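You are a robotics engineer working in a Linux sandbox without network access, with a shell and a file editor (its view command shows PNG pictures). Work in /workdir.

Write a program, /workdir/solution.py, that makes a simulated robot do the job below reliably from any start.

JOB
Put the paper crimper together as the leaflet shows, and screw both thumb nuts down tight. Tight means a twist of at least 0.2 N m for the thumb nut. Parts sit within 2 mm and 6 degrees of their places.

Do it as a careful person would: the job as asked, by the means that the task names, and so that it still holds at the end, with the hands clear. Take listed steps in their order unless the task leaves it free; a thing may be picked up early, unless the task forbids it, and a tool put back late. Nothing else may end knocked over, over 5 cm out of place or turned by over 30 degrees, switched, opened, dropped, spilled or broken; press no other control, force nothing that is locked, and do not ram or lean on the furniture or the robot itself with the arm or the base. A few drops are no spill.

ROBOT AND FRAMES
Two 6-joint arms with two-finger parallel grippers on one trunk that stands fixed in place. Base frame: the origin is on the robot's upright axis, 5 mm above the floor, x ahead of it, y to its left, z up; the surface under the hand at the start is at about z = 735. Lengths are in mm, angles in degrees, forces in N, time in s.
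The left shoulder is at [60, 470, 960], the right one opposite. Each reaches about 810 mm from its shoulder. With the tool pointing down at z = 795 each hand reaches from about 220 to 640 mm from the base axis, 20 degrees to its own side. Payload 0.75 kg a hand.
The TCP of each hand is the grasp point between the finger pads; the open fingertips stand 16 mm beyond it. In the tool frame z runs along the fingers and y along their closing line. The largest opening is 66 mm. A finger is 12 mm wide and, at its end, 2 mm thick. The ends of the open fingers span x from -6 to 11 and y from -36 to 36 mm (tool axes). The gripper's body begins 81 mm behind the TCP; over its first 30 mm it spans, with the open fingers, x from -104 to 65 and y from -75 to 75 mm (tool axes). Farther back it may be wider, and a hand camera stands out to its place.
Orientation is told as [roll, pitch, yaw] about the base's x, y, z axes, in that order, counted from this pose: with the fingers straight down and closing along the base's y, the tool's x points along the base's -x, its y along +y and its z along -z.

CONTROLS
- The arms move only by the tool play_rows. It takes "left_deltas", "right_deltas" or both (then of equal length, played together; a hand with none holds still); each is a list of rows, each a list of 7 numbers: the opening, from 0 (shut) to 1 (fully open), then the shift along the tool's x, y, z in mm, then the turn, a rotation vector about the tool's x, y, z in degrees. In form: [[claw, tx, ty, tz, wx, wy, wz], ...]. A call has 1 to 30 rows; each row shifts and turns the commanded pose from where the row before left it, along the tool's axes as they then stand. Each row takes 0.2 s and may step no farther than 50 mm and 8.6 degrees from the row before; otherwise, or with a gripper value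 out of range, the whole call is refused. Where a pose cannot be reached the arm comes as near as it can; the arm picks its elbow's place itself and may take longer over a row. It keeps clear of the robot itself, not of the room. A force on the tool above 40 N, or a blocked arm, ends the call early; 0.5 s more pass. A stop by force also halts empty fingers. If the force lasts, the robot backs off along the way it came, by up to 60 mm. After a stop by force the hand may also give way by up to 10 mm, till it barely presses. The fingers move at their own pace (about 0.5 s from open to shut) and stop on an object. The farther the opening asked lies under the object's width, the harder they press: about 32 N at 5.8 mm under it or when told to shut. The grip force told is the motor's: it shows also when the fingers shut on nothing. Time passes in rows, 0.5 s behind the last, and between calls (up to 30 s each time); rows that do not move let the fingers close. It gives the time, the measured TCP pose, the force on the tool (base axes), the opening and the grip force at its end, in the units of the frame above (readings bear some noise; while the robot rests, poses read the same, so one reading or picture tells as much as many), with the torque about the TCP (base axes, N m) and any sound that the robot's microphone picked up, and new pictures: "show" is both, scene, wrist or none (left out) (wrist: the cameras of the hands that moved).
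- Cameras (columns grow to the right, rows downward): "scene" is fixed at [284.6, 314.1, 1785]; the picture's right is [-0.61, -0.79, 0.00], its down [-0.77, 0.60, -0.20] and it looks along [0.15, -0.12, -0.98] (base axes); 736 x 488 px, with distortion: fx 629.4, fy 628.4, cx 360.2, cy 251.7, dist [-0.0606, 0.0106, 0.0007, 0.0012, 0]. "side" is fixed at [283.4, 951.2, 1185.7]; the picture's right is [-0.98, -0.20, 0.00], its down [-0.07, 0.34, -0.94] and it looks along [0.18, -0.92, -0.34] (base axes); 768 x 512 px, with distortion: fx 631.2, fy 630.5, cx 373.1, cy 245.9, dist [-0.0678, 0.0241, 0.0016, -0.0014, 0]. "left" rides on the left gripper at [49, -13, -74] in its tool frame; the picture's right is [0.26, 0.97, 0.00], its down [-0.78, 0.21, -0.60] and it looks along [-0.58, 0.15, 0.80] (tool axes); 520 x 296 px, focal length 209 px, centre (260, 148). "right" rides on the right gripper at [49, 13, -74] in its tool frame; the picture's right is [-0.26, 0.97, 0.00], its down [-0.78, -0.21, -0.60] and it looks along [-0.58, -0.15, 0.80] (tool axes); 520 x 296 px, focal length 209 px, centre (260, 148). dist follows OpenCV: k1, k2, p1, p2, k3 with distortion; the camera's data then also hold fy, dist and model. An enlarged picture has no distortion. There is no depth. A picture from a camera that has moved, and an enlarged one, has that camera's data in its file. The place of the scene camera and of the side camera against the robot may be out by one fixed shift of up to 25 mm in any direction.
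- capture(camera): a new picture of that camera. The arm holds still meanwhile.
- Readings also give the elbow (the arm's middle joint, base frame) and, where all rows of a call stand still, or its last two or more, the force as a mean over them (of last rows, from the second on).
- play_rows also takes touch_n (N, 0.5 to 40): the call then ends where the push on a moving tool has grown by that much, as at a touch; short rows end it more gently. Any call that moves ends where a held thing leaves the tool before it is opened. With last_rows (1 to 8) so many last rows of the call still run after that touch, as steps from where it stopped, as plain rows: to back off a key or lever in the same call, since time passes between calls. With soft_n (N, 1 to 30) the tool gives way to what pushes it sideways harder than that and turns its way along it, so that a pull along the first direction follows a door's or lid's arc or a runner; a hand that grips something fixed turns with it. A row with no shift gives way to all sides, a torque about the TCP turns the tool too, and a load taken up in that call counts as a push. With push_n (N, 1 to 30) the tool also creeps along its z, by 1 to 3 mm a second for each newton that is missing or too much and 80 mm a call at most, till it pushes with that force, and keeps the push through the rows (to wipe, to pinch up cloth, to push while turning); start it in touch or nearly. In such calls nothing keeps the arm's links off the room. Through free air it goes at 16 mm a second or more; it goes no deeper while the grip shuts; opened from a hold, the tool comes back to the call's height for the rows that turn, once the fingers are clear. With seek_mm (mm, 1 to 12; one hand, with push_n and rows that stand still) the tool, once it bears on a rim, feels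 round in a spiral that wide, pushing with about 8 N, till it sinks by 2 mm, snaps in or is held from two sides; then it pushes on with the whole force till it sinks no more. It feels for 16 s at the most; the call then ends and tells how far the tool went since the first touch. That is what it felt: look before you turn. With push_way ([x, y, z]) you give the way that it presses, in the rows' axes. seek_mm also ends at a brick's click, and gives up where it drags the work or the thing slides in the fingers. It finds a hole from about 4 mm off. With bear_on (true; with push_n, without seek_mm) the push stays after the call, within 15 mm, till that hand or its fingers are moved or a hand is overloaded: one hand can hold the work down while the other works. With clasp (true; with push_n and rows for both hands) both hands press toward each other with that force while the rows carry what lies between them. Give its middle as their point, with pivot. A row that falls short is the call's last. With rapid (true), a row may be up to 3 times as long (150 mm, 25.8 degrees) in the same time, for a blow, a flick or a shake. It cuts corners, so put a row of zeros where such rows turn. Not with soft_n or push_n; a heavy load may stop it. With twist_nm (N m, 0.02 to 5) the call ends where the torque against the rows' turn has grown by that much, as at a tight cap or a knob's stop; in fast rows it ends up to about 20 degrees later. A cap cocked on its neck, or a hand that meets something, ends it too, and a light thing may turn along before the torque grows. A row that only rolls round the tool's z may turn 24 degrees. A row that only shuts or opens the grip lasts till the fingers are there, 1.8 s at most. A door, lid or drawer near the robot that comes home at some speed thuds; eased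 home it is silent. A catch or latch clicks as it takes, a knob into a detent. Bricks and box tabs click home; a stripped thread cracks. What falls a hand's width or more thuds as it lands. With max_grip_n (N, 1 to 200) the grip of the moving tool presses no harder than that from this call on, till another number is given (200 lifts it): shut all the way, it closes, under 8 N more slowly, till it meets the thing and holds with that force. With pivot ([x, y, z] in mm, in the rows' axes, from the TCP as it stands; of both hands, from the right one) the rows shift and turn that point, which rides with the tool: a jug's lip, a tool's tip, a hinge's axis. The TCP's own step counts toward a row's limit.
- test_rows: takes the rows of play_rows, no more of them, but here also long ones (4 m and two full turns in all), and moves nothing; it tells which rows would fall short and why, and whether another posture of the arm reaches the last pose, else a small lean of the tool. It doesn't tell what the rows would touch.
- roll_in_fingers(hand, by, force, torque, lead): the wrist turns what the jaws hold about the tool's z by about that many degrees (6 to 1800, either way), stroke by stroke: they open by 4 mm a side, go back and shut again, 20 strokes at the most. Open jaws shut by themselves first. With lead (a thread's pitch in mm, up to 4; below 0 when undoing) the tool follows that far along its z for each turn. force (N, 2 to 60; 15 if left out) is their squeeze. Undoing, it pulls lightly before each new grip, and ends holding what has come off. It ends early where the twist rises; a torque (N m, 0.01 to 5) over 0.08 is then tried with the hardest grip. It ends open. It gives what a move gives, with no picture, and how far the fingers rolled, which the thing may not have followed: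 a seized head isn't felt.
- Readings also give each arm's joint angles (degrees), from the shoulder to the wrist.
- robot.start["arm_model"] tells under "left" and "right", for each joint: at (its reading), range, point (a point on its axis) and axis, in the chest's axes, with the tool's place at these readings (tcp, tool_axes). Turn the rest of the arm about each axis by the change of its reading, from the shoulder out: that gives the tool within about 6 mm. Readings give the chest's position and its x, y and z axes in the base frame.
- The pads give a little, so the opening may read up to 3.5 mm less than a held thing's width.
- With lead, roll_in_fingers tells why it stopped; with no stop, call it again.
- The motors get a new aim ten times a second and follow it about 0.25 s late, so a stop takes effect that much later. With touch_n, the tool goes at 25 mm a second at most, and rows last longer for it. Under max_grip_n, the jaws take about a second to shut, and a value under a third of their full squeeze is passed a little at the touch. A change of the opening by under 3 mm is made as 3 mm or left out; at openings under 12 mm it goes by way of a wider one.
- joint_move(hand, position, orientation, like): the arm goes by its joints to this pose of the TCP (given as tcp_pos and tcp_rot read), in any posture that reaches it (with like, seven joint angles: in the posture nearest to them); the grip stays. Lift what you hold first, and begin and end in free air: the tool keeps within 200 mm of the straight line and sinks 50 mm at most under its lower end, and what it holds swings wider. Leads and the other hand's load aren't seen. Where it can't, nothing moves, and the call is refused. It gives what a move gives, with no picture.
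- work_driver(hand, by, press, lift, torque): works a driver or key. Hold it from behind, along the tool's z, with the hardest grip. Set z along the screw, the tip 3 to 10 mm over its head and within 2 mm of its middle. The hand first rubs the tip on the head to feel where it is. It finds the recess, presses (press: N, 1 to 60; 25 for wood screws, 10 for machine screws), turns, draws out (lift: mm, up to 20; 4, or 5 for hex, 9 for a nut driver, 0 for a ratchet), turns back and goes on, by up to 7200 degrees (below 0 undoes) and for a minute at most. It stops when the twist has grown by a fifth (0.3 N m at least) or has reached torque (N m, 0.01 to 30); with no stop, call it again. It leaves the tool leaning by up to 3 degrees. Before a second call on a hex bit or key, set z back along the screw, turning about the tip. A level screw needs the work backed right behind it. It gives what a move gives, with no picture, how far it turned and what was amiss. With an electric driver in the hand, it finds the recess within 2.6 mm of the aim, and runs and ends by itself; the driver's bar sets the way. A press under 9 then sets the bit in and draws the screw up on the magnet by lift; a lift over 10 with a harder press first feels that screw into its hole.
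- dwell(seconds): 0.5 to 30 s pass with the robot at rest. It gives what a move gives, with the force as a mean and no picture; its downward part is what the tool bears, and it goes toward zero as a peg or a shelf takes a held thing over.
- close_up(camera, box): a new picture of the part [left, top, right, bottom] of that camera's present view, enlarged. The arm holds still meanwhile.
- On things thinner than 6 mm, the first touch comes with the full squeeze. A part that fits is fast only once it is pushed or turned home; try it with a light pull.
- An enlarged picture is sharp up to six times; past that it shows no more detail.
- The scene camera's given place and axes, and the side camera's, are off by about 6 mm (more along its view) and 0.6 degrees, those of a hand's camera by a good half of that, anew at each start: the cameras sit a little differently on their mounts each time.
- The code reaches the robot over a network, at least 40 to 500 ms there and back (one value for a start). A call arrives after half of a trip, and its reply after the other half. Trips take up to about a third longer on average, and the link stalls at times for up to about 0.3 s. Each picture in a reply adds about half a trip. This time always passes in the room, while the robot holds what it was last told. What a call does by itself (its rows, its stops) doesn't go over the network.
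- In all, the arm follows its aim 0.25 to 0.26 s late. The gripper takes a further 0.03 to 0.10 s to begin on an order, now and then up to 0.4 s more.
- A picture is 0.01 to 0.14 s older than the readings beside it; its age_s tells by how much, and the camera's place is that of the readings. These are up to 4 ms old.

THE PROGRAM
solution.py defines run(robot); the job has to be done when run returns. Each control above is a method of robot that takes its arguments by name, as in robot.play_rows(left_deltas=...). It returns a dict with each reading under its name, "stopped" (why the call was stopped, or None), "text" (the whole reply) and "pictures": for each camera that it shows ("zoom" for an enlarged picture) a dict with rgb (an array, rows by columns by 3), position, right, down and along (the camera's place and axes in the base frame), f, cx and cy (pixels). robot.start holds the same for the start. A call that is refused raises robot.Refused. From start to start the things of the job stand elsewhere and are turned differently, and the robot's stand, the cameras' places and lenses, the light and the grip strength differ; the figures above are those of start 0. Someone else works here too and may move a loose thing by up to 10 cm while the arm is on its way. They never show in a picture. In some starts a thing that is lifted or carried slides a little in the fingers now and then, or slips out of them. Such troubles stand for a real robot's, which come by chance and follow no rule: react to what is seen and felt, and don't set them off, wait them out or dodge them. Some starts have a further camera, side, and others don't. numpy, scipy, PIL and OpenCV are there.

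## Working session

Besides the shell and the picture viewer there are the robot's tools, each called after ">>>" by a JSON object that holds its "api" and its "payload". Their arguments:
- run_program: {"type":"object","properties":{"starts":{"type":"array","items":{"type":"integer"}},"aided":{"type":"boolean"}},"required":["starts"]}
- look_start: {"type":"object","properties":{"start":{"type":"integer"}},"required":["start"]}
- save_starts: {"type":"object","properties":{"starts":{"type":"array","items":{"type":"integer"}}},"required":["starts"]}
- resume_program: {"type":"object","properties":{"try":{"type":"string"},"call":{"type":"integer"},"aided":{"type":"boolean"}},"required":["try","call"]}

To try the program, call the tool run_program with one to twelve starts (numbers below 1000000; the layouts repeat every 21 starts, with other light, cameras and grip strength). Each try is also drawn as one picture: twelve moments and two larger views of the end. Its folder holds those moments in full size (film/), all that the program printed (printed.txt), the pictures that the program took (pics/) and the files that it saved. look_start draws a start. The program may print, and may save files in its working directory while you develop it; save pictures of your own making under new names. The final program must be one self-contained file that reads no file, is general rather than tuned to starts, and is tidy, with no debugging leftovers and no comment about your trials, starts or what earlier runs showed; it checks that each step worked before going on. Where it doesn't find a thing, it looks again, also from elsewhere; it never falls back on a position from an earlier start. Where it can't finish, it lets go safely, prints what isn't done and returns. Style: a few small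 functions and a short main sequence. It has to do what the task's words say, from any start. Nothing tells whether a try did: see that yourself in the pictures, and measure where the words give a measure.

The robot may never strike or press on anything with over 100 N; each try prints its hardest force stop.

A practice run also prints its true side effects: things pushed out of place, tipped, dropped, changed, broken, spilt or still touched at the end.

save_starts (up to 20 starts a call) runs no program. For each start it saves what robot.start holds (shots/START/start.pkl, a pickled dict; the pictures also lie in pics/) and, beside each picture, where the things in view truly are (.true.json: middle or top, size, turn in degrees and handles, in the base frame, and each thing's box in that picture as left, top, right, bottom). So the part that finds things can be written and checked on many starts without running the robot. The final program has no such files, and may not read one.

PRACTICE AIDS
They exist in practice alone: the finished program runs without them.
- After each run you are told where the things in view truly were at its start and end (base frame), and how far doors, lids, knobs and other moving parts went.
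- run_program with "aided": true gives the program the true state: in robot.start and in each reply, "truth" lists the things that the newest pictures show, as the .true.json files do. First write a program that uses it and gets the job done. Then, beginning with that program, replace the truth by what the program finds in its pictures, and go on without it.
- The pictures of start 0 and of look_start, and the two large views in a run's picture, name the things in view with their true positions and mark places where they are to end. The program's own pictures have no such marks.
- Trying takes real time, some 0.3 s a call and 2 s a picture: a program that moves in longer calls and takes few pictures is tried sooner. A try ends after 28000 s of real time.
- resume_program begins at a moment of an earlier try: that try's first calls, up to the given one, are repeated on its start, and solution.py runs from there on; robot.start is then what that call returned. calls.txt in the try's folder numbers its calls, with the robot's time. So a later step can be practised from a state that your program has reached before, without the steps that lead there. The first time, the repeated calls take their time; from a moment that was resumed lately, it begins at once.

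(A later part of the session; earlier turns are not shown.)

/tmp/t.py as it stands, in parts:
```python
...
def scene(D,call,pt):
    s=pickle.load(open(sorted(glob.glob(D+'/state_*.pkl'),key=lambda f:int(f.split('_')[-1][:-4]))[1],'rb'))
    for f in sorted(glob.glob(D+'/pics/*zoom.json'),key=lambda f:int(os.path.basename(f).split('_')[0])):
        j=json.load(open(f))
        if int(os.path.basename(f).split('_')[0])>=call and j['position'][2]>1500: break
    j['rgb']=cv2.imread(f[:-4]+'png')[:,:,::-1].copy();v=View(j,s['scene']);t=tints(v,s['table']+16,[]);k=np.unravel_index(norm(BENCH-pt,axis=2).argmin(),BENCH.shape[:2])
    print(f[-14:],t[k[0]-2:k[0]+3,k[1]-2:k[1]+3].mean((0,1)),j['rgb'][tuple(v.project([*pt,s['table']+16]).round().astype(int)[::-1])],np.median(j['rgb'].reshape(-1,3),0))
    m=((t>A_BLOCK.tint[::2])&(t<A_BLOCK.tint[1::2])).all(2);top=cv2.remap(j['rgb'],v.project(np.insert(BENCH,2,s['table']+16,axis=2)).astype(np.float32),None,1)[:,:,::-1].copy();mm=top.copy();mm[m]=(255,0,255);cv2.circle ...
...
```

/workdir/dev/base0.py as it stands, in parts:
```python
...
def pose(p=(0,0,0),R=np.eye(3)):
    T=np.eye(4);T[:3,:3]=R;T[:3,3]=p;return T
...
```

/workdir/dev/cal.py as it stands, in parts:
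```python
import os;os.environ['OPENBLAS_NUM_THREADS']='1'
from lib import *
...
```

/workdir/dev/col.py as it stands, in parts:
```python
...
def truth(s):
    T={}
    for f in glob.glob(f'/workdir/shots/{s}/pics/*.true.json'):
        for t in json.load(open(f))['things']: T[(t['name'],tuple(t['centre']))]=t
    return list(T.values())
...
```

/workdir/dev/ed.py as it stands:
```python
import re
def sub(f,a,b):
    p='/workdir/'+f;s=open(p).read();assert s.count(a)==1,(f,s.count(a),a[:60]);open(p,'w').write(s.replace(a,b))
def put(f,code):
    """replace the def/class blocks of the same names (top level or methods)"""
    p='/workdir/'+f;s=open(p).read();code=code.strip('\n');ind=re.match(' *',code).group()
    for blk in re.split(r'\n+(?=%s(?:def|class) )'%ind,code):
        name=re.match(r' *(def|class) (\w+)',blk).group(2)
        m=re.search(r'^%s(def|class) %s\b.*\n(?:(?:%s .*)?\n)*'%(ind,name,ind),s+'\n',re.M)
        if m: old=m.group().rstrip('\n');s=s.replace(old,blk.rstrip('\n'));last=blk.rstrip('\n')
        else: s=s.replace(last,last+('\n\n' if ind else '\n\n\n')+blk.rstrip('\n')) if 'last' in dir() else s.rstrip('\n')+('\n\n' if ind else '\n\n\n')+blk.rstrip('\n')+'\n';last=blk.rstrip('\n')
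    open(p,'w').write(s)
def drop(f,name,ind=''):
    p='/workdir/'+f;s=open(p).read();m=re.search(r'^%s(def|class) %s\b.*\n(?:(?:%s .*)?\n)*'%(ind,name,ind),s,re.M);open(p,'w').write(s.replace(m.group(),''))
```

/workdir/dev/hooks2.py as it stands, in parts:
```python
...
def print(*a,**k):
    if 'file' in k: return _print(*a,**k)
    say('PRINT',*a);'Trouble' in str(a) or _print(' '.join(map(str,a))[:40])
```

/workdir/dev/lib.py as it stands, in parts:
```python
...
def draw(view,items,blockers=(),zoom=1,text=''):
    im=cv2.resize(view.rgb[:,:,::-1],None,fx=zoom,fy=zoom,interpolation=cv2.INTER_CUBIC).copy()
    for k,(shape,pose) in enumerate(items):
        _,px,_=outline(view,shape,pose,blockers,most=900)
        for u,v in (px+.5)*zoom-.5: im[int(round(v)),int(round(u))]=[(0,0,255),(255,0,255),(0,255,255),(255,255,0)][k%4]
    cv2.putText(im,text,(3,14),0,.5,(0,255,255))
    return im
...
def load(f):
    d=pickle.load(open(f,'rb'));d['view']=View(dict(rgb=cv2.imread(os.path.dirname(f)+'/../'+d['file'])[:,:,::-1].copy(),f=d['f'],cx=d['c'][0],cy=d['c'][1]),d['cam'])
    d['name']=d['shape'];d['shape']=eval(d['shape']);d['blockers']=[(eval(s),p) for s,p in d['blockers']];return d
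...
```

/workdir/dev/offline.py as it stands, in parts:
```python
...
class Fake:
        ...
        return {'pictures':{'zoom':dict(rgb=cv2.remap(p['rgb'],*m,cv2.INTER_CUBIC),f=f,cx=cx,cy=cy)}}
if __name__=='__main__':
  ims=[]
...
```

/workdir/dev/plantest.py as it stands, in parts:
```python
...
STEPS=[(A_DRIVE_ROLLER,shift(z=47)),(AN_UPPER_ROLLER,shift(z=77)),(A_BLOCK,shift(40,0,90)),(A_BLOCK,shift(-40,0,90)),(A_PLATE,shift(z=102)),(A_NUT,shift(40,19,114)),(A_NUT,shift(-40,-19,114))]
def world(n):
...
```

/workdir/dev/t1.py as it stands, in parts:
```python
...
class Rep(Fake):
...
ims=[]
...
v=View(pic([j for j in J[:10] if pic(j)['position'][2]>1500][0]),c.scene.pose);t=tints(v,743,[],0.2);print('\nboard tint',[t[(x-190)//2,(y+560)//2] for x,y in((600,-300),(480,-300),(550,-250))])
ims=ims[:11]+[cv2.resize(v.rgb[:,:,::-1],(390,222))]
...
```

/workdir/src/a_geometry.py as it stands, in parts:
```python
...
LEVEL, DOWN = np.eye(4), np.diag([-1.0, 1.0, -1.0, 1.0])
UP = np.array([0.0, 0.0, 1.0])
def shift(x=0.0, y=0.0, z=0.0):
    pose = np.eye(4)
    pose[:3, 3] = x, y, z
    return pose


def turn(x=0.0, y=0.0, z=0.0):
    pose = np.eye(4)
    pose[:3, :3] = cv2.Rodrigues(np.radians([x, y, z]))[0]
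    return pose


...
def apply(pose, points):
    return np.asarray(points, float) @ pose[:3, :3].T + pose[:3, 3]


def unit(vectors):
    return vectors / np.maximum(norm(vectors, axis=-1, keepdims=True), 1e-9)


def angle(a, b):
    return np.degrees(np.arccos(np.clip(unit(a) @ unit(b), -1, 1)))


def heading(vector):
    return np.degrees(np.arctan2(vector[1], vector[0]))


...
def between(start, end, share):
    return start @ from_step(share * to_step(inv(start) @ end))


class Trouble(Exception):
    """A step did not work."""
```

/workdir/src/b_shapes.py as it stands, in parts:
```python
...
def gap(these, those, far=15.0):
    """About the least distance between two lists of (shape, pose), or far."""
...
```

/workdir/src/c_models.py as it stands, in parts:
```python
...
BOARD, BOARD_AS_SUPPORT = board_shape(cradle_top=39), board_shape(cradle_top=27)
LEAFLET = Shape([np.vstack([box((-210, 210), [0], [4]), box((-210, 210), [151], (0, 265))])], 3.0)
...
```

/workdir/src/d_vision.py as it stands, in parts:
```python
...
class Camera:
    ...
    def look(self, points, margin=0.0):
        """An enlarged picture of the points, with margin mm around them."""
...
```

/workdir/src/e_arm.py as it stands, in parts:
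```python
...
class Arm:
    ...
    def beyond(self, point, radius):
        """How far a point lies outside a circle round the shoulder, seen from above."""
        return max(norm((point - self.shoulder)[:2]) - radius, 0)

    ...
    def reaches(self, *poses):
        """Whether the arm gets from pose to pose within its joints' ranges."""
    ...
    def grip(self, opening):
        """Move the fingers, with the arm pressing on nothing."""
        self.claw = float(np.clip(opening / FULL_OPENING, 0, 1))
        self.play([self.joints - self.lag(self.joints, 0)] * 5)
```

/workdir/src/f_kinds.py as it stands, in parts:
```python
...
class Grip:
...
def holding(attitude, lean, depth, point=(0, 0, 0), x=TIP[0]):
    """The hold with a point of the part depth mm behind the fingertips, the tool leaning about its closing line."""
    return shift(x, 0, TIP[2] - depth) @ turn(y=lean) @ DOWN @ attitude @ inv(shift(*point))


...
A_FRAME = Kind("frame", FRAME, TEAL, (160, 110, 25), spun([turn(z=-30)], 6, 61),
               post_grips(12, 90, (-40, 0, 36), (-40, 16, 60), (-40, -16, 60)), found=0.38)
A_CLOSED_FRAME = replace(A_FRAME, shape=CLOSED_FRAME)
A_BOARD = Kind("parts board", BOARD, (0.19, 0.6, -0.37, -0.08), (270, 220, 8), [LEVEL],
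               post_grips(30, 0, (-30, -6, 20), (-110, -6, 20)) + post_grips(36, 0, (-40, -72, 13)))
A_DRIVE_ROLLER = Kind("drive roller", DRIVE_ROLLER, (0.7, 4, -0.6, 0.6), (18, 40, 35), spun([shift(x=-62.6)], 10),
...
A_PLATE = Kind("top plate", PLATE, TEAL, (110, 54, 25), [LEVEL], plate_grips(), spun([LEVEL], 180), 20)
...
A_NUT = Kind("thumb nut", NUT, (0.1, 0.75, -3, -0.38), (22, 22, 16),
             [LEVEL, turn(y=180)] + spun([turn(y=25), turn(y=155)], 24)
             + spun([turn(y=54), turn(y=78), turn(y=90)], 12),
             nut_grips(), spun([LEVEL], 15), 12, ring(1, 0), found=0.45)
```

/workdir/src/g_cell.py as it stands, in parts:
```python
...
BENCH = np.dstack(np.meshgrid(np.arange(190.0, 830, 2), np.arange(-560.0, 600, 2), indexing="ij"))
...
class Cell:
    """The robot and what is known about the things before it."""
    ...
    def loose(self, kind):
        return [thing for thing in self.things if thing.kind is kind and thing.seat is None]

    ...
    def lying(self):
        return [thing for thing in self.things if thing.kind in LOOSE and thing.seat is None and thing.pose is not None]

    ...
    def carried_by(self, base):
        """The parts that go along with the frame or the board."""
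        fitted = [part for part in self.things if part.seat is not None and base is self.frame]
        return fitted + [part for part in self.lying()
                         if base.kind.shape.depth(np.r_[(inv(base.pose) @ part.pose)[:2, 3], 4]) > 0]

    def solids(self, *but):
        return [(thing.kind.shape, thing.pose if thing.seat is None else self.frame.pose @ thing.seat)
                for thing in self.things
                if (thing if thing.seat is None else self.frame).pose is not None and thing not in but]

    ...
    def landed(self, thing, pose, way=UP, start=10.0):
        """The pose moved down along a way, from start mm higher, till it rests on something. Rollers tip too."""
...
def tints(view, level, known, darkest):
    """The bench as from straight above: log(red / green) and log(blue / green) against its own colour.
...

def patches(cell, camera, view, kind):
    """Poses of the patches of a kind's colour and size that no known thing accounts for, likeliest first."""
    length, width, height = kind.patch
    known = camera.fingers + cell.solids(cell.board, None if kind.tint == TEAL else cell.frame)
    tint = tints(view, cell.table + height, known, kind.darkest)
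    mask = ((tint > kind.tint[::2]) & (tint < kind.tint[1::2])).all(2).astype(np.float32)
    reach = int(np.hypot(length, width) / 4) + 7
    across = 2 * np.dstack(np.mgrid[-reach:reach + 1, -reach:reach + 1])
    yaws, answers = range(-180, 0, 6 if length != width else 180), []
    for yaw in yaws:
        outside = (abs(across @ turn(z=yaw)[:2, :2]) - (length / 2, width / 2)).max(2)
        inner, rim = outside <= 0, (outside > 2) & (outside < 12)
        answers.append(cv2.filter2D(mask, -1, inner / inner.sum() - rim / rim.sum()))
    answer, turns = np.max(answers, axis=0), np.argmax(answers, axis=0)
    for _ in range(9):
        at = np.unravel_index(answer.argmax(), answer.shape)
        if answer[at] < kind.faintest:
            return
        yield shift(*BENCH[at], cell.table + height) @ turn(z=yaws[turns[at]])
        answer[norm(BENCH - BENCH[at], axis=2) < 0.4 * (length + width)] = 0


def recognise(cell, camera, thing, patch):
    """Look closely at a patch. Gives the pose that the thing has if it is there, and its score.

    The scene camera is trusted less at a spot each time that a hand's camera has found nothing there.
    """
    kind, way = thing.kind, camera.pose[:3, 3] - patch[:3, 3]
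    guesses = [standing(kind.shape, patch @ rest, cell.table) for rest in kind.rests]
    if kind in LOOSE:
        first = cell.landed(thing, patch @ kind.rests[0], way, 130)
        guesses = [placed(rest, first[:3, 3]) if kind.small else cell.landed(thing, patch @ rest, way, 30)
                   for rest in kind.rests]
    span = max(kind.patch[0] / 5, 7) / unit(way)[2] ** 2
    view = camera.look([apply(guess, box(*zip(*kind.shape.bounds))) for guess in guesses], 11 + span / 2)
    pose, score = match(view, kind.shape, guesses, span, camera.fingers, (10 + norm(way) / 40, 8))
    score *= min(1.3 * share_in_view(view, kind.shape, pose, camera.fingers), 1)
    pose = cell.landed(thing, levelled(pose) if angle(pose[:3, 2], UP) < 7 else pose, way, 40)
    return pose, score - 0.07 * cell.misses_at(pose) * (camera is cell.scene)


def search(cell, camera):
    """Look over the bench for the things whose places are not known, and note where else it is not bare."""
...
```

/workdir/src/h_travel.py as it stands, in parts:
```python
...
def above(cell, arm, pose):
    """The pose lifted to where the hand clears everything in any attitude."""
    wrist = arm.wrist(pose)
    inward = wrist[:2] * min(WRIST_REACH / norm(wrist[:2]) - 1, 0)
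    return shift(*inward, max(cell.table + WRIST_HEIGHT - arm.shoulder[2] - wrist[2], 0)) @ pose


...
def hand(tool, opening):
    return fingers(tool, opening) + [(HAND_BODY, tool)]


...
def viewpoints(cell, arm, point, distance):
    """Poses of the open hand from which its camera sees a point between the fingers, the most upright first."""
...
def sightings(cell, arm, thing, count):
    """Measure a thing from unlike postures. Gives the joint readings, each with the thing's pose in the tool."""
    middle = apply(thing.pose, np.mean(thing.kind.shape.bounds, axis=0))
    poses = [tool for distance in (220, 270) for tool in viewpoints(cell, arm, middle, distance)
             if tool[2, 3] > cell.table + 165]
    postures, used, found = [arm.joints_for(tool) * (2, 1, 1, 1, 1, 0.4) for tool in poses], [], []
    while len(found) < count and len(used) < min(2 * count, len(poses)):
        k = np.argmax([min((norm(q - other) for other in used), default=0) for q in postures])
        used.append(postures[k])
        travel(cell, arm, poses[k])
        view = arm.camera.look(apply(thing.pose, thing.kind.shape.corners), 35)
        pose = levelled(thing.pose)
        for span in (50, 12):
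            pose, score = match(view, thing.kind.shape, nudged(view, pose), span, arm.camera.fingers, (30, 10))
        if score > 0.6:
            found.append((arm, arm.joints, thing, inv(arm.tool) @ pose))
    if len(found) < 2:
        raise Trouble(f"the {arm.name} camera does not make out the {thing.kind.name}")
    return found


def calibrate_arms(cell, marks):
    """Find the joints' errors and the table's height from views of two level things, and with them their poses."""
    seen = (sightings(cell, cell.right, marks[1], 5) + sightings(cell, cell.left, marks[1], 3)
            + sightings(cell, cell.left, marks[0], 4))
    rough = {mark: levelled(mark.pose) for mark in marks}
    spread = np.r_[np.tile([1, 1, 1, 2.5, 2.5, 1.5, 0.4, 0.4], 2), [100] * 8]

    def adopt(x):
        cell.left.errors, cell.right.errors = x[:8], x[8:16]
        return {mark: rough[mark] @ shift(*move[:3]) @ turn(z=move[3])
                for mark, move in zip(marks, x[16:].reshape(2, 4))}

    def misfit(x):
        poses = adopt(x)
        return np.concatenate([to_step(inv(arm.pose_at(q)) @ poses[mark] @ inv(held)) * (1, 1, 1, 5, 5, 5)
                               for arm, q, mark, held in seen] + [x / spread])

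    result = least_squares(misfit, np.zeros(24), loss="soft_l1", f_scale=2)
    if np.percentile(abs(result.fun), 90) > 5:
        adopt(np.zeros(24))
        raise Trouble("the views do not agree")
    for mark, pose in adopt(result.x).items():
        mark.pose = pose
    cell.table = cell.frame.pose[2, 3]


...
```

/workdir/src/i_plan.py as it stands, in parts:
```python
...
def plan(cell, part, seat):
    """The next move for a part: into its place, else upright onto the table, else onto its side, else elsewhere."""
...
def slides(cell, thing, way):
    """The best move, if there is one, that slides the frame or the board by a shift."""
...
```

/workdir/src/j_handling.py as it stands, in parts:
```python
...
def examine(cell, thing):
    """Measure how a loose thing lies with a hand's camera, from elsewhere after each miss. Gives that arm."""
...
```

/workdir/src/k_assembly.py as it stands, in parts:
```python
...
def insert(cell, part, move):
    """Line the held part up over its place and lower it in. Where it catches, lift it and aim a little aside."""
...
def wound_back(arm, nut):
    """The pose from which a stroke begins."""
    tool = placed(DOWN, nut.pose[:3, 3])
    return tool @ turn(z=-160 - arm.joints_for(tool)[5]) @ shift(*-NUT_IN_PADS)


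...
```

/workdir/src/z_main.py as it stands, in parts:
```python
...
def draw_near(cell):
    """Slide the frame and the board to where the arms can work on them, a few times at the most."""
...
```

View /workdir/v/a.png

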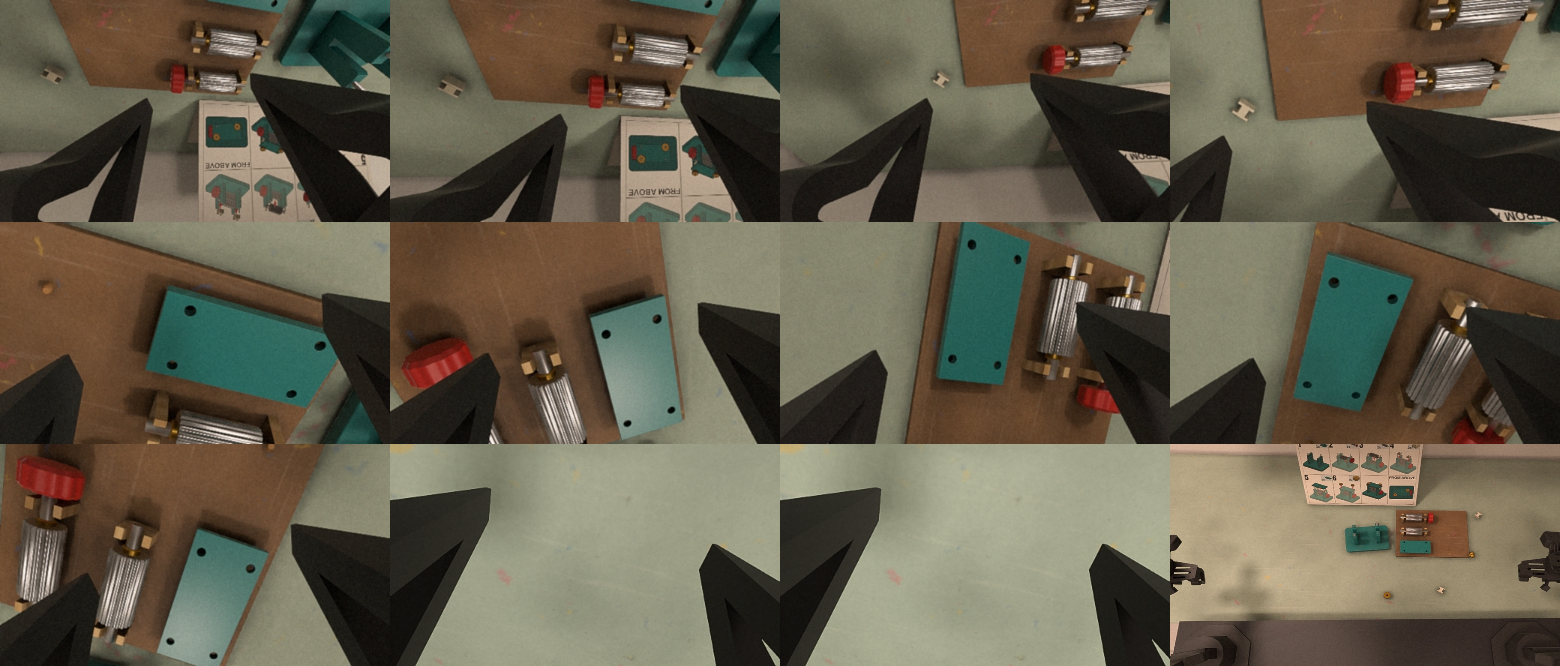

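```bash
cd /workdir/dev && cat > t2.py <<'E'
exec(open('t1.py').read().split('c=Cell(Rep')[0])
c=Cell(Rep(373));_m=lib.match;_p=lib.patches;ims=[]
def m(view,shape,guesses,span,*a):
    r=_m(view,shape,guesses,span,*a)
    if shape is BOARD: print('guess yaw',heading(guesses[0][:,0]),'span',span,'fit',r[0][:3,3],heading(r[0][:,0]),angle(r[0][:3,2],UP),r[1]);ims.append(cv2.resize(draw(view,[(BOARD,r[0]),(BOARD,guesses[0])]),(736,488)));raise StopIteration
    return r
def p(cell,cam,view,kind):
    if kind is A_BOARD:
        t=tints(view,cell.table+8,cell.solids(cell.board,cell.frame),.2);k=((t>kind.tint[::2])&(t<kind.tint[1::2]));ims.append(cv2.resize(np.dstack([k[...,0],k.all(2),k[...,1]]).astype(np.uint8)[::-1,::-1]*255,(736,488)))
    return _p(cell,cam,view,kind)
lib.match=m;lib.patches=p
try: search(c,c.scene)
except (StopIteration,RuntimeError): pass
cv2.imwrite('/workdir/v/a.png',np.hstack(ims))
S={}
for f in sorted(glob.glob('/workdir/runs/0[45]*/dbg/*BOARD.pkl')):
    d=pickle.load(open(f,'rb'))
    if d['cam'][2,3]>1400: S.setdefault(f[14:27],[]).append((round(d['score'],2),round(heading(d['pose'][:,0])-heading(d['guesses'][0][:,0])),round(norm((d['pose']-d['guesses'][0])[:2,3]))))
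print(len(S),sorted((float(v[0][0]),v[0][1:],k) for k,v in S.items())[:10]);print(np.percentile([abs(v[0][1]) for v in S.values()],(50,90,100)),np.percentile([v[0][2] for v in S.values()],(50,90,100)))
E
python t2.py
```

```text
guess yaw -180.0 span 68.58046698255811 fit [ 586.2  -223.82  722.18] 177.67801274800448 4.246984880054646 0.5105988005680798
84 [(0.42, (2, 29), '043_start1019'), (0.69, (2, 4), '043_start1027'), (0.7, (1, 1), '053_start342/'), (0.75, (-3, 5), '053_start347/'), (0.75, (-2, 4), '054_start359/'), (0.75, (1, 2), '044_start307/'), (0.75, (2, 3), '043_start214/'), (0.75, (2, 4), '053_start346/'), (0.76, (-3, 10), '052_start338/'), (0.76, (-1, 4), '054_start354/')]
[2. 3. 3.] [ 3.5  8.  29. ]
```

View /workdir/v/a.png

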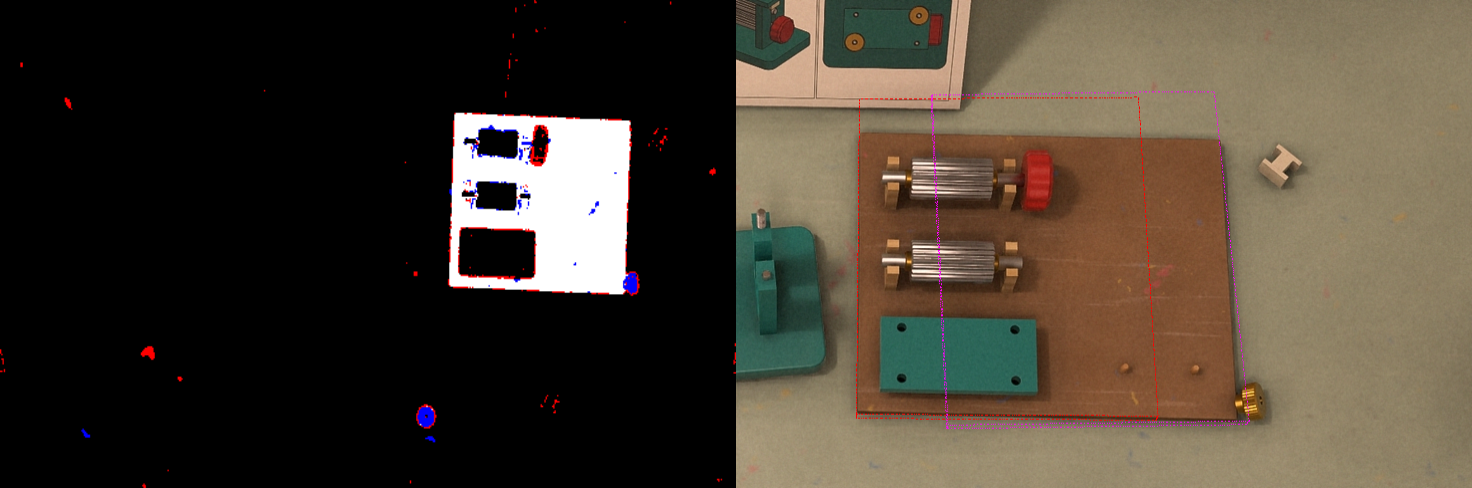

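```bash
cd /workdir/dev && cat > t3.py <<'E'
import os;os.environ['OPENBLAS_NUM_THREADS']='1'
from offline import *
import lib,inspect
from multiprocessing import Pool
cv2.setNumThreads(1)
src=open('../src/g_cell.py').read();src=src[src.index('def patches'):src.index('def recognise')]
V={}
for name,rep in (('old',"(outside > 2) & (outside < 12)"),('w25',"(abs(outside - 5 - max(width / 25, 2)) < 5)"),('w16',"(abs(outside - 5 - max(width / 16, 2)) < 5)")):
    g=dict(vars(lib));exec(src.replace("(outside > 2) & (outside < 12)",rep),g);V[name]=g['patches']
def job(n):
    c=Cell(Fake(n));T=truth(n);v=c.scene.look(np.insert(BENCH[::20,::20],2,735,axis=2),100);out={}
    for kind in (A_BOARD,A_FRAME):
        t=[t for t in T if t['name'].endswith(kind.name)]
        if not t: continue
        t=t[0]
        for table in (735,720):
            c.table=table
            for name,f in V.items():
                P=list(islice(f(c,c.scene,v,kind),2))
                out[kind.name,table,name]=any(norm(p[:2,3]-t['centre'][:2])<60 and abs(heading(p[:,0])-t['yaw'])<(8 if kind is A_BOARD else 30) for p in P)
    return n,out
if __name__=='__main__':
    R=Pool(2).map(job,sorted(int(s.split('/')[-1]) for s in glob.glob('/workdir/shots/*')))
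    for k in R[0][1]: bad=[n for n,o in R if o.get(k) is False];print(k,len(bad),'of',sum(k in o for n,o in R),bad[:14])
E
timeout 570 python t3.py
```

```text
('parts board', 735, 'old') 6 of 139 [14, 203, 1035, 1037, 1048, 1087]
('parts board', 735, 'w25') 2 of 139 [1035, 1087]
('parts board', 735, 'w16') 2 of 139 [1035, 1087]
('parts board', 720, 'old') 23 of 139 [5, 11, 14, 18, 200, 203, 205, 373, 1009, 1019, 1024, 1035, 1037, 1040]
('parts board', 720, 'w25') 3 of 139 [1035, 1087, 1088]
('parts board', 720, 'w16') 2 of 139 [1035, 1087]
('frame', 735, 'old') 9 of 143 [203, 204, 208, 1053, 1056, 1066, 1082, 1087, 1098]
('frame', 735, 'w25') 7 of 143 [19, 208, 1053, 1056, 1082, 1087, 1098]
('frame', 735, 'w16') 6 of 143 [19, 208, 1053, 1056, 1082, 1098]
('frame', 720, 'old') 13 of 143 [15, 19, 203, 204, 208, 1053, 1056, 1066, 1082, 1083, 1084, 1087, 1098]
('frame', 720, 'w25') 10 of 143 [19, 203, 204, 208, 1053, 1056, 1066, 1082, 1087, 1098]
('frame', 720, 'w16') 8 of 143 [19, 204, 208, 1053, 1056, 1082, 1087, 1098]
```

```bash
cd /workdir/dev && python - <<'E'
from ed import *
sub('src/g_cell.py',"""    yaws, answers = range(-180, 0, 6 if length != width else 180), []
""","""    yaws, slack, answers = range(-180, 0, 6 if length != width else 180), max(width / 16, 2), []
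""")
sub('src/g_cell.py',"(outside > 2) & (outside < 12)","(outside > slack) & (outside < slack + 10)")
put('src/f_kinds.py','''
def post_grips(width, attitude, *points):
    """Grips by which the frame or the board can be slid over the table, at points in their order of preference."""
    return [Grip(holding(turn(z=side) @ attitude, lean, 0, point), width, 8 * rank, False)
            for (rank, point), side, lean in product(enumerate(points), (0, 180), range(-45, 46, 5))]
''')
sub('src/f_kinds.py',"post_grips(12, 90, ","post_grips(12, turn(z=90), ")
sub('src/f_kinds.py',"""post_grips(30, 0, (-30, -6, 20), (-110, -6, 20)) + post_grips(36, 0, (-40, -72, 13)))""",
"""post_grips(30, LEVEL, (-30, -6, 20), (-110, -6, 20)) + post_grips(36, LEVEL, (-40, -72, 13))
               + post_grips(34, turn(x=-20), (-30, -6, 25), (-110, -6, 25)))""")
sub('src/h_travel.py',"""    if len(found) < 2:
        raise Trouble(f"the {arm.name} camera does not make out the {thing.kind.name}")
""","")
sub('src/h_travel.py',"""    seen = (sightings(cell, cell.right, marks[1], 5) + sightings(cell, cell.left, marks[1], 3)
            + sightings(cell, cell.left, marks[0], 4))
""","""    seen = []
    for arm, near, far in zip(cell.arms, marks, marks[::-1]):
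        across = sightings(cell, arm, far, 3)
        seen += across + sightings(cell, arm, near, 7 - len(across))
    if len(seen) < 10 or len({(arm, mark) for arm, _, mark, _ in seen}) < 3:
        raise Trouble("the hands' cameras make out too little")
""")
E
cat > mc3.py <<'E'
# whole-job planner Monte Carlo over displaced layouts
import os;os.environ['OPENBLAS_NUM_THREADS']='1'
from plantest import *
import lib
from multiprocessing import Pool
cv2.setNumThreads(1)
def drag_(c,th,way):
    m=slides(c,th,way)[0];c.log+=f'{th.kind.name[0]}{way[:2,3].round().astype(int)}{m.arm.name[0]}{m.grip.width} ';load=c.carried_by(th);p0=th.pose;d=unit(way[:3,3])
    for x in load:
        if x.seat is None: x.pose=way@x.pose
    for s in np.linspace(0,1,30):
        th.pose=between(LEVEL,way,s)@p0
        for x in c.lying():
            if x not in load:
                while gap([(th.kind.shape,th.pose)],[(x.kind.shape,x.pose)])<-2: x.pose=shift(*2*d)@x.pose
lib.drag=drag_;lib.survey=lambda c:None;lib.travel=lambda *a:None;lib.sight=lambda c,a,th,g,*k,**kw:g[0]
def make(seed):
    r=np.random.default_rng(seed);n=seed%21;c=world(n);c.log=''
    if seed<21: return c,''
    P=[t.pose for t in c.things]
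    for _ in range(500):
        b=r.uniform((490,-240),(640,60));yaw=r.normal(0,6);D=shift(*b)@turn(z=yaw)@shift(*-c.board.pose[:2,3])
        if all(min(a.beyond((D@p)[:3,3],715 if t.kind.small else 740) for a in c.arms)==0 and (D@p)[0,3]>240 for t,p in zip(c.things[1:],P[1:])) and (D@P[1])[0,3]<640: break
    for t in c.things: t.pose=D@t.pose
    return c,f'B{b.round()} {heading(c.board.pose[:,0]):.0f} F{c.frame.pose[:2,3].round()} {heading(c.frame.pose[:,0]):.0f}'
def job(seed):
    c,info=make(seed);t0=time.time();bad=''
    V=[sum(t[2,3]>c.table+165 for d in(220,270) for t in viewpoints(c,a,apply(th.pose,np.mean(th.kind.shape.bounds,axis=0)),d)) for a in c.arms for th in(c.frame,c.loose(A_PLATE)[0])]
    if min(V[0]+V[1],V[2]+V[3])<9 or V[1]+V[2]<4: bad+=f'VIEWS{V} '
    for kind,seat in STEPS:
        for again in range(3):
            try:
                draw_near(c);part=min(c.loose(kind),key=lambda p:norm((p.pose-c.frame.pose@seat)[:3,3]));c.log+='|'+kind.name.split()[-1][0]
                for _ in range(7):
                    examine(c,part);m=plan(c,part,seat);c.log+=f'{m.arm.name[0].upper()}{m.cost:.0f} '
                    if m.final: break
                    part.pose=c.landed(part,m.target)
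                else: raise Trouble('loop')
                break
            except Trouble as e: err=str(e);c.log+='! '
        else: bad+=err+f' {part.pose[:2,3].round()}';break
        part.seat=m.target;part.pose=c.frame.pose@m.target
        if kind is A_NUT:
            w=wound_back(c.left,part)
            if not c.left.reaches(w,shift(z=26)@w,above(c,c.left,w)): bad+='SCREW '
            if min(gap(hand(w@turn(z=z),40),[(LEAFLET,c.leaflet.pose)],30) for z in range(0,330,30))<10: bad+='LEAF '
    print('BAD' if bad else 'ok',seed,seed%21,info,bad,c.log,f'{time.time()-t0:.0f}s',flush=True)
if __name__=='__main__': Pool(2).map(job,eval(sys.argv[1]),1)
E
rm -f ../v/seen*.pkl
timeout 570 python mc3.py '[20,*range(20)]' | cut -c1-190
```

```text
ok 0 0   f[-16  58]l12 |rL7 |rL2 |bR2 L0 |bR1 L0 |pL3 |nL0 |nR0 L2  9s
ok 1 1   f[-82 143]l12 p[ 0 75]r30 |rR4 L1 |rR2 L1 |bR1 L1 |bR19 L1 |pL11 |nR0 L4 |nR1 L4  18s
ok 20 20   f[-117  117]l12 p[-82 143]r34 |rL14 L0 |rL9 |bR13 L17 L1 |bR0 L0 |pL5 |nR0 L1 |nR0 L0  62s
ok 2 2   |rL11 |rL2 |bL11 |bR7 L0 |pL3 |nL1 |nR0 L0  7s
ok 4 4   p[-29   8]r30 |rL10 L0 |rL7 |bR46 L1 |bR0 L1 |pL5 |nR0 L3 |nR0 L2  18s
ok 3 3   |rL2 |rL1 |bL12 |bR7 L0 |pL2 |nL11 L0 |nR20 R18 L0  24s
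ok 6 6   |rL11 |rL2 |bL1 |bR5 L1 |pL3 |nR21 L0 |nR4 L0  8s
ok 5 5   |rL6 L0 |rL4 |bR0 L1 |bR0 L1 |pL3 |nR2 L0 |nR4 L0  12s
ok 7 7   f[ 0 60]l12 |rL10 L0 |rL5 |bL0 |bR0 L1 |pL4 |nL6 L1 |nR2 L0  12s
ok 8 8   f[-64  64]l12 p[-29   8]r30 |rR9 L0 |rR3 L0 |bL4 |bR18 L20 L19 L1 |pL9 |nR1 L1 |nR0 L0  40s
ok 10 10   |rL8 L1 |rL3 |bL0 |bR14 L1 |pL4 |nR0 L4 |nR0 L2  11s
ok 11 11   f[-16  58]l12 |rR7 L0 |rR3 L0 |bR9 L0 |bR2 L0 |pL6 |nR3 L0 |nR1 L0  16s
ok 9 9   p[-15 -26]l30 |rL7 L1 |rL4 |bR28 L1 |bR5 L0 |pL4 |nL2 |nR2 L0  85s
ok 12 12   f[-37  65]l12 |rL10 L0 |rL6 |bR13 L0 |bL9 |pL5 |nR0 L1 |nR0 L0  12s
ok 14 14   f[-31 116]l12 p[-45   0]r30 |rR4 L0 |rR1 L0 |bL28 L0 |bR0 L1 |pL8 |nL0 |nR2 L0  29s
ok 13 13   f[-35 130]l12 p[-42 -42]r30 |rR10 L2 |rR3 L2 |bL1 |bL5 |pL11 |nL5 L0 |nR19 L17 L0  52s
ok 16 16   f[-52  91]l12 p[-29   8]r30 |rR8 L1 |rR3 L1 |bR0 L1 |bR3 L0 |pL11 |nL1 |nR14 L0  14s
ok 15 15   f[ 0 90]l12 p[-19  72]r34 |rL10 L1 |rL8 |bL1 |bL0 |pL5 |nR13 L1 |nR4 L0  52s
ok 18 18   f[-30  52]l12 |rL11 L0 |rL9 |bR9 L0 |bR0 L1 |pL5 |nR0 L1 |nR3 L0  13s
ok 17 17   p[-26  15]l34 |rL11 L0 |rL4 |bL1 |bR18 L0 |pL4 |nR0 L2 |nR0 L0  66s
ok 19 19   |rL7 |rL2 |bL16 L1 |bL0 |pL2 |nR5 L0 |nL0  15s
```

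```bash
cd /workdir && ls && wc -l src/*.py && ls runs | tail -15
```

```text
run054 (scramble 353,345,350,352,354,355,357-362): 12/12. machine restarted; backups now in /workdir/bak
solution.py = FINAL build (bak/final_055.py); run055 = final series
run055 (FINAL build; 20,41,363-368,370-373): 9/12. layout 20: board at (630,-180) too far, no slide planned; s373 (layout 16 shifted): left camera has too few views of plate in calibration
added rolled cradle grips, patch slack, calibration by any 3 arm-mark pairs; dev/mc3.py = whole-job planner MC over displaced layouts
__pycache__
ana0.py
bak
build.py
dev
mont.py
pics
runs
shots
solution.py
src
src_old
start0
v
   74 src/a_geometry.py
  100 src/b_shapes.py
   79 src/c_models.py
  172 src/d_vision.py
  130 src/e_arm.py
  104 src/f_kinds.py
  148 src/g_cell.py
  156 src/h_travel.py
  217 src/i_plan.py
   88 src/j_handling.py
  144 src/k_assembly.py
  141 src/z_main.py
 1553 total
054_start360
054_start361
054_start362
055_start20
055_start363
055_start364
055_start365
055_start366
055_start367
055_start368
055_start370
055_start371
055_start372
055_start373
055_start41
```

```bash
cd /workdir && cat dev/mc3.py && cat build.py
```

```text
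# whole-job planner Monte Carlo over displaced layouts
import os;os.environ['OPENBLAS_NUM_THREADS']='1'
from plantest import *
import lib
from multiprocessing import Pool
cv2.setNumThreads(1)
def drag_(c,th,way):
    m=slides(c,th,way)[0];c.log+=f'{th.kind.name[0]}{way[:2,3].round().astype(int)}{m.arm.name[0]}{m.grip.width} ';load=c.carried_by(th);p0=th.pose;d=unit(way[:3,3])
    for x in load:
        if x.seat is None: x.pose=way@x.pose
    for s in np.linspace(0,1,30):
        th.pose=between(LEVEL,way,s)@p0
        for x in c.lying():
            if x not in load:
                while gap([(th.kind.shape,th.pose)],[(x.kind.shape,x.pose)])<-2: x.pose=shift(*2*d)@x.pose
lib.drag=drag_;lib.survey=lambda c:None;lib.travel=lambda *a:None;lib.sight=lambda c,a,th,g,*k,**kw:g[0]
def make(seed):
    r=np.random.default_rng(seed);n=seed%21;c=world(n);c.log=''
    if seed<21: return c,''
    P=[t.pose for t in c.things]
    for _ in range(500):
        b=r.uniform((490,-240),(640,60));yaw=r.normal(0,6);D=shift(*b)@turn(z=yaw)@shift(*-c.board.pose[:2,3])
        if all(min(a.beyond((D@p)[:3,3],715 if t.kind.small else 740) for a in c.arms)==0 and (D@p)[0,3]>240 for t,p in zip(c.things[1:],P[1:])) and (D@P[1])[0,3]<640: break
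    for t in c.things: t.pose=D@t.pose
    return c,f'B{b.round()} {heading(c.board.pose[:,0]):.0f} F{c.frame.pose[:2,3].round()} {heading(c.frame.pose[:,0]):.0f}'
def job(seed):
    c,info=make(seed);t0=time.time();bad=''
    V=[sum(t[2,3]>c.table+165 for d in(220,270) for t in viewpoints(c,a,apply(th.pose,np.mean(th.kind.shape.bounds,axis=0)),d)) for a in c.arms for th in(c.frame,c.loose(A_PLATE)[0])]
    if min(V[0]+V[1],V[2]+V[3])<9 or V[1]+V[2]<4: bad+=f'VIEWS{V} '
    for kind,seat in STEPS:
        for again in range(3):
            try:
                draw_near(c);part=min(c.loose(kind),key=lambda p:norm((p.pose-c.frame.pose@seat)[:3,3]));c.log+='|'+kind.name.split()[-1][0]
                for _ in range(7):
                    examine(c,part);m=plan(c,part,seat);c.log+=f'{m.arm.name[0].upper()}{m.cost:.0f} '
                    if m.final: break
                    part.pose=c.landed(part,m.target)
                else: raise Trouble('loop')
                break
            except Trouble as e: err=str(e);c.log+='! '
        else: bad+=err+f' {part.pose[:2,3].round()}';break
        part.seat=m.target;part.pose=c.frame.pose@m.target
        if kind is A_NUT:
            w=wound_back(c.left,part)
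            if not c.left.reaches(w,shift(z=26)@w,above(c,c.left,w)): bad+='SCREW '
            if min(gap(hand(w@turn(z=z),40),[(LEAFLET,c.leaflet.pose)],30) for z in range(0,330,30))<10: bad+='LEAF '
    print('BAD' if bad else 'ok',seed,seed%21,info,bad,c.log,f'{time.time()-t0:.0f}s',flush=True)
if __name__=='__main__': Pool(2).map(job,eval(sys.argv[1]),1)
import glob,sys
def source():
    return '\n\n\n'.join(open(f).read().strip('\n') for f in sorted(glob.glob('/workdir/src/*.py')))+'\n'
if __name__=='__main__':
    s=source()
    if 'final' not in sys.argv: s+='\n'+open('/workdir/dev/hooks.py').read().replace("exec(open('/workdir/dev/hooks2.py').read())",open('/workdir/dev/hooks2.py').read()+''.join(open(f).read() for f in sys.argv[1:]))
    compile(s,'solution.py','exec');open('/workdir/solution.py','w').write(s)
```

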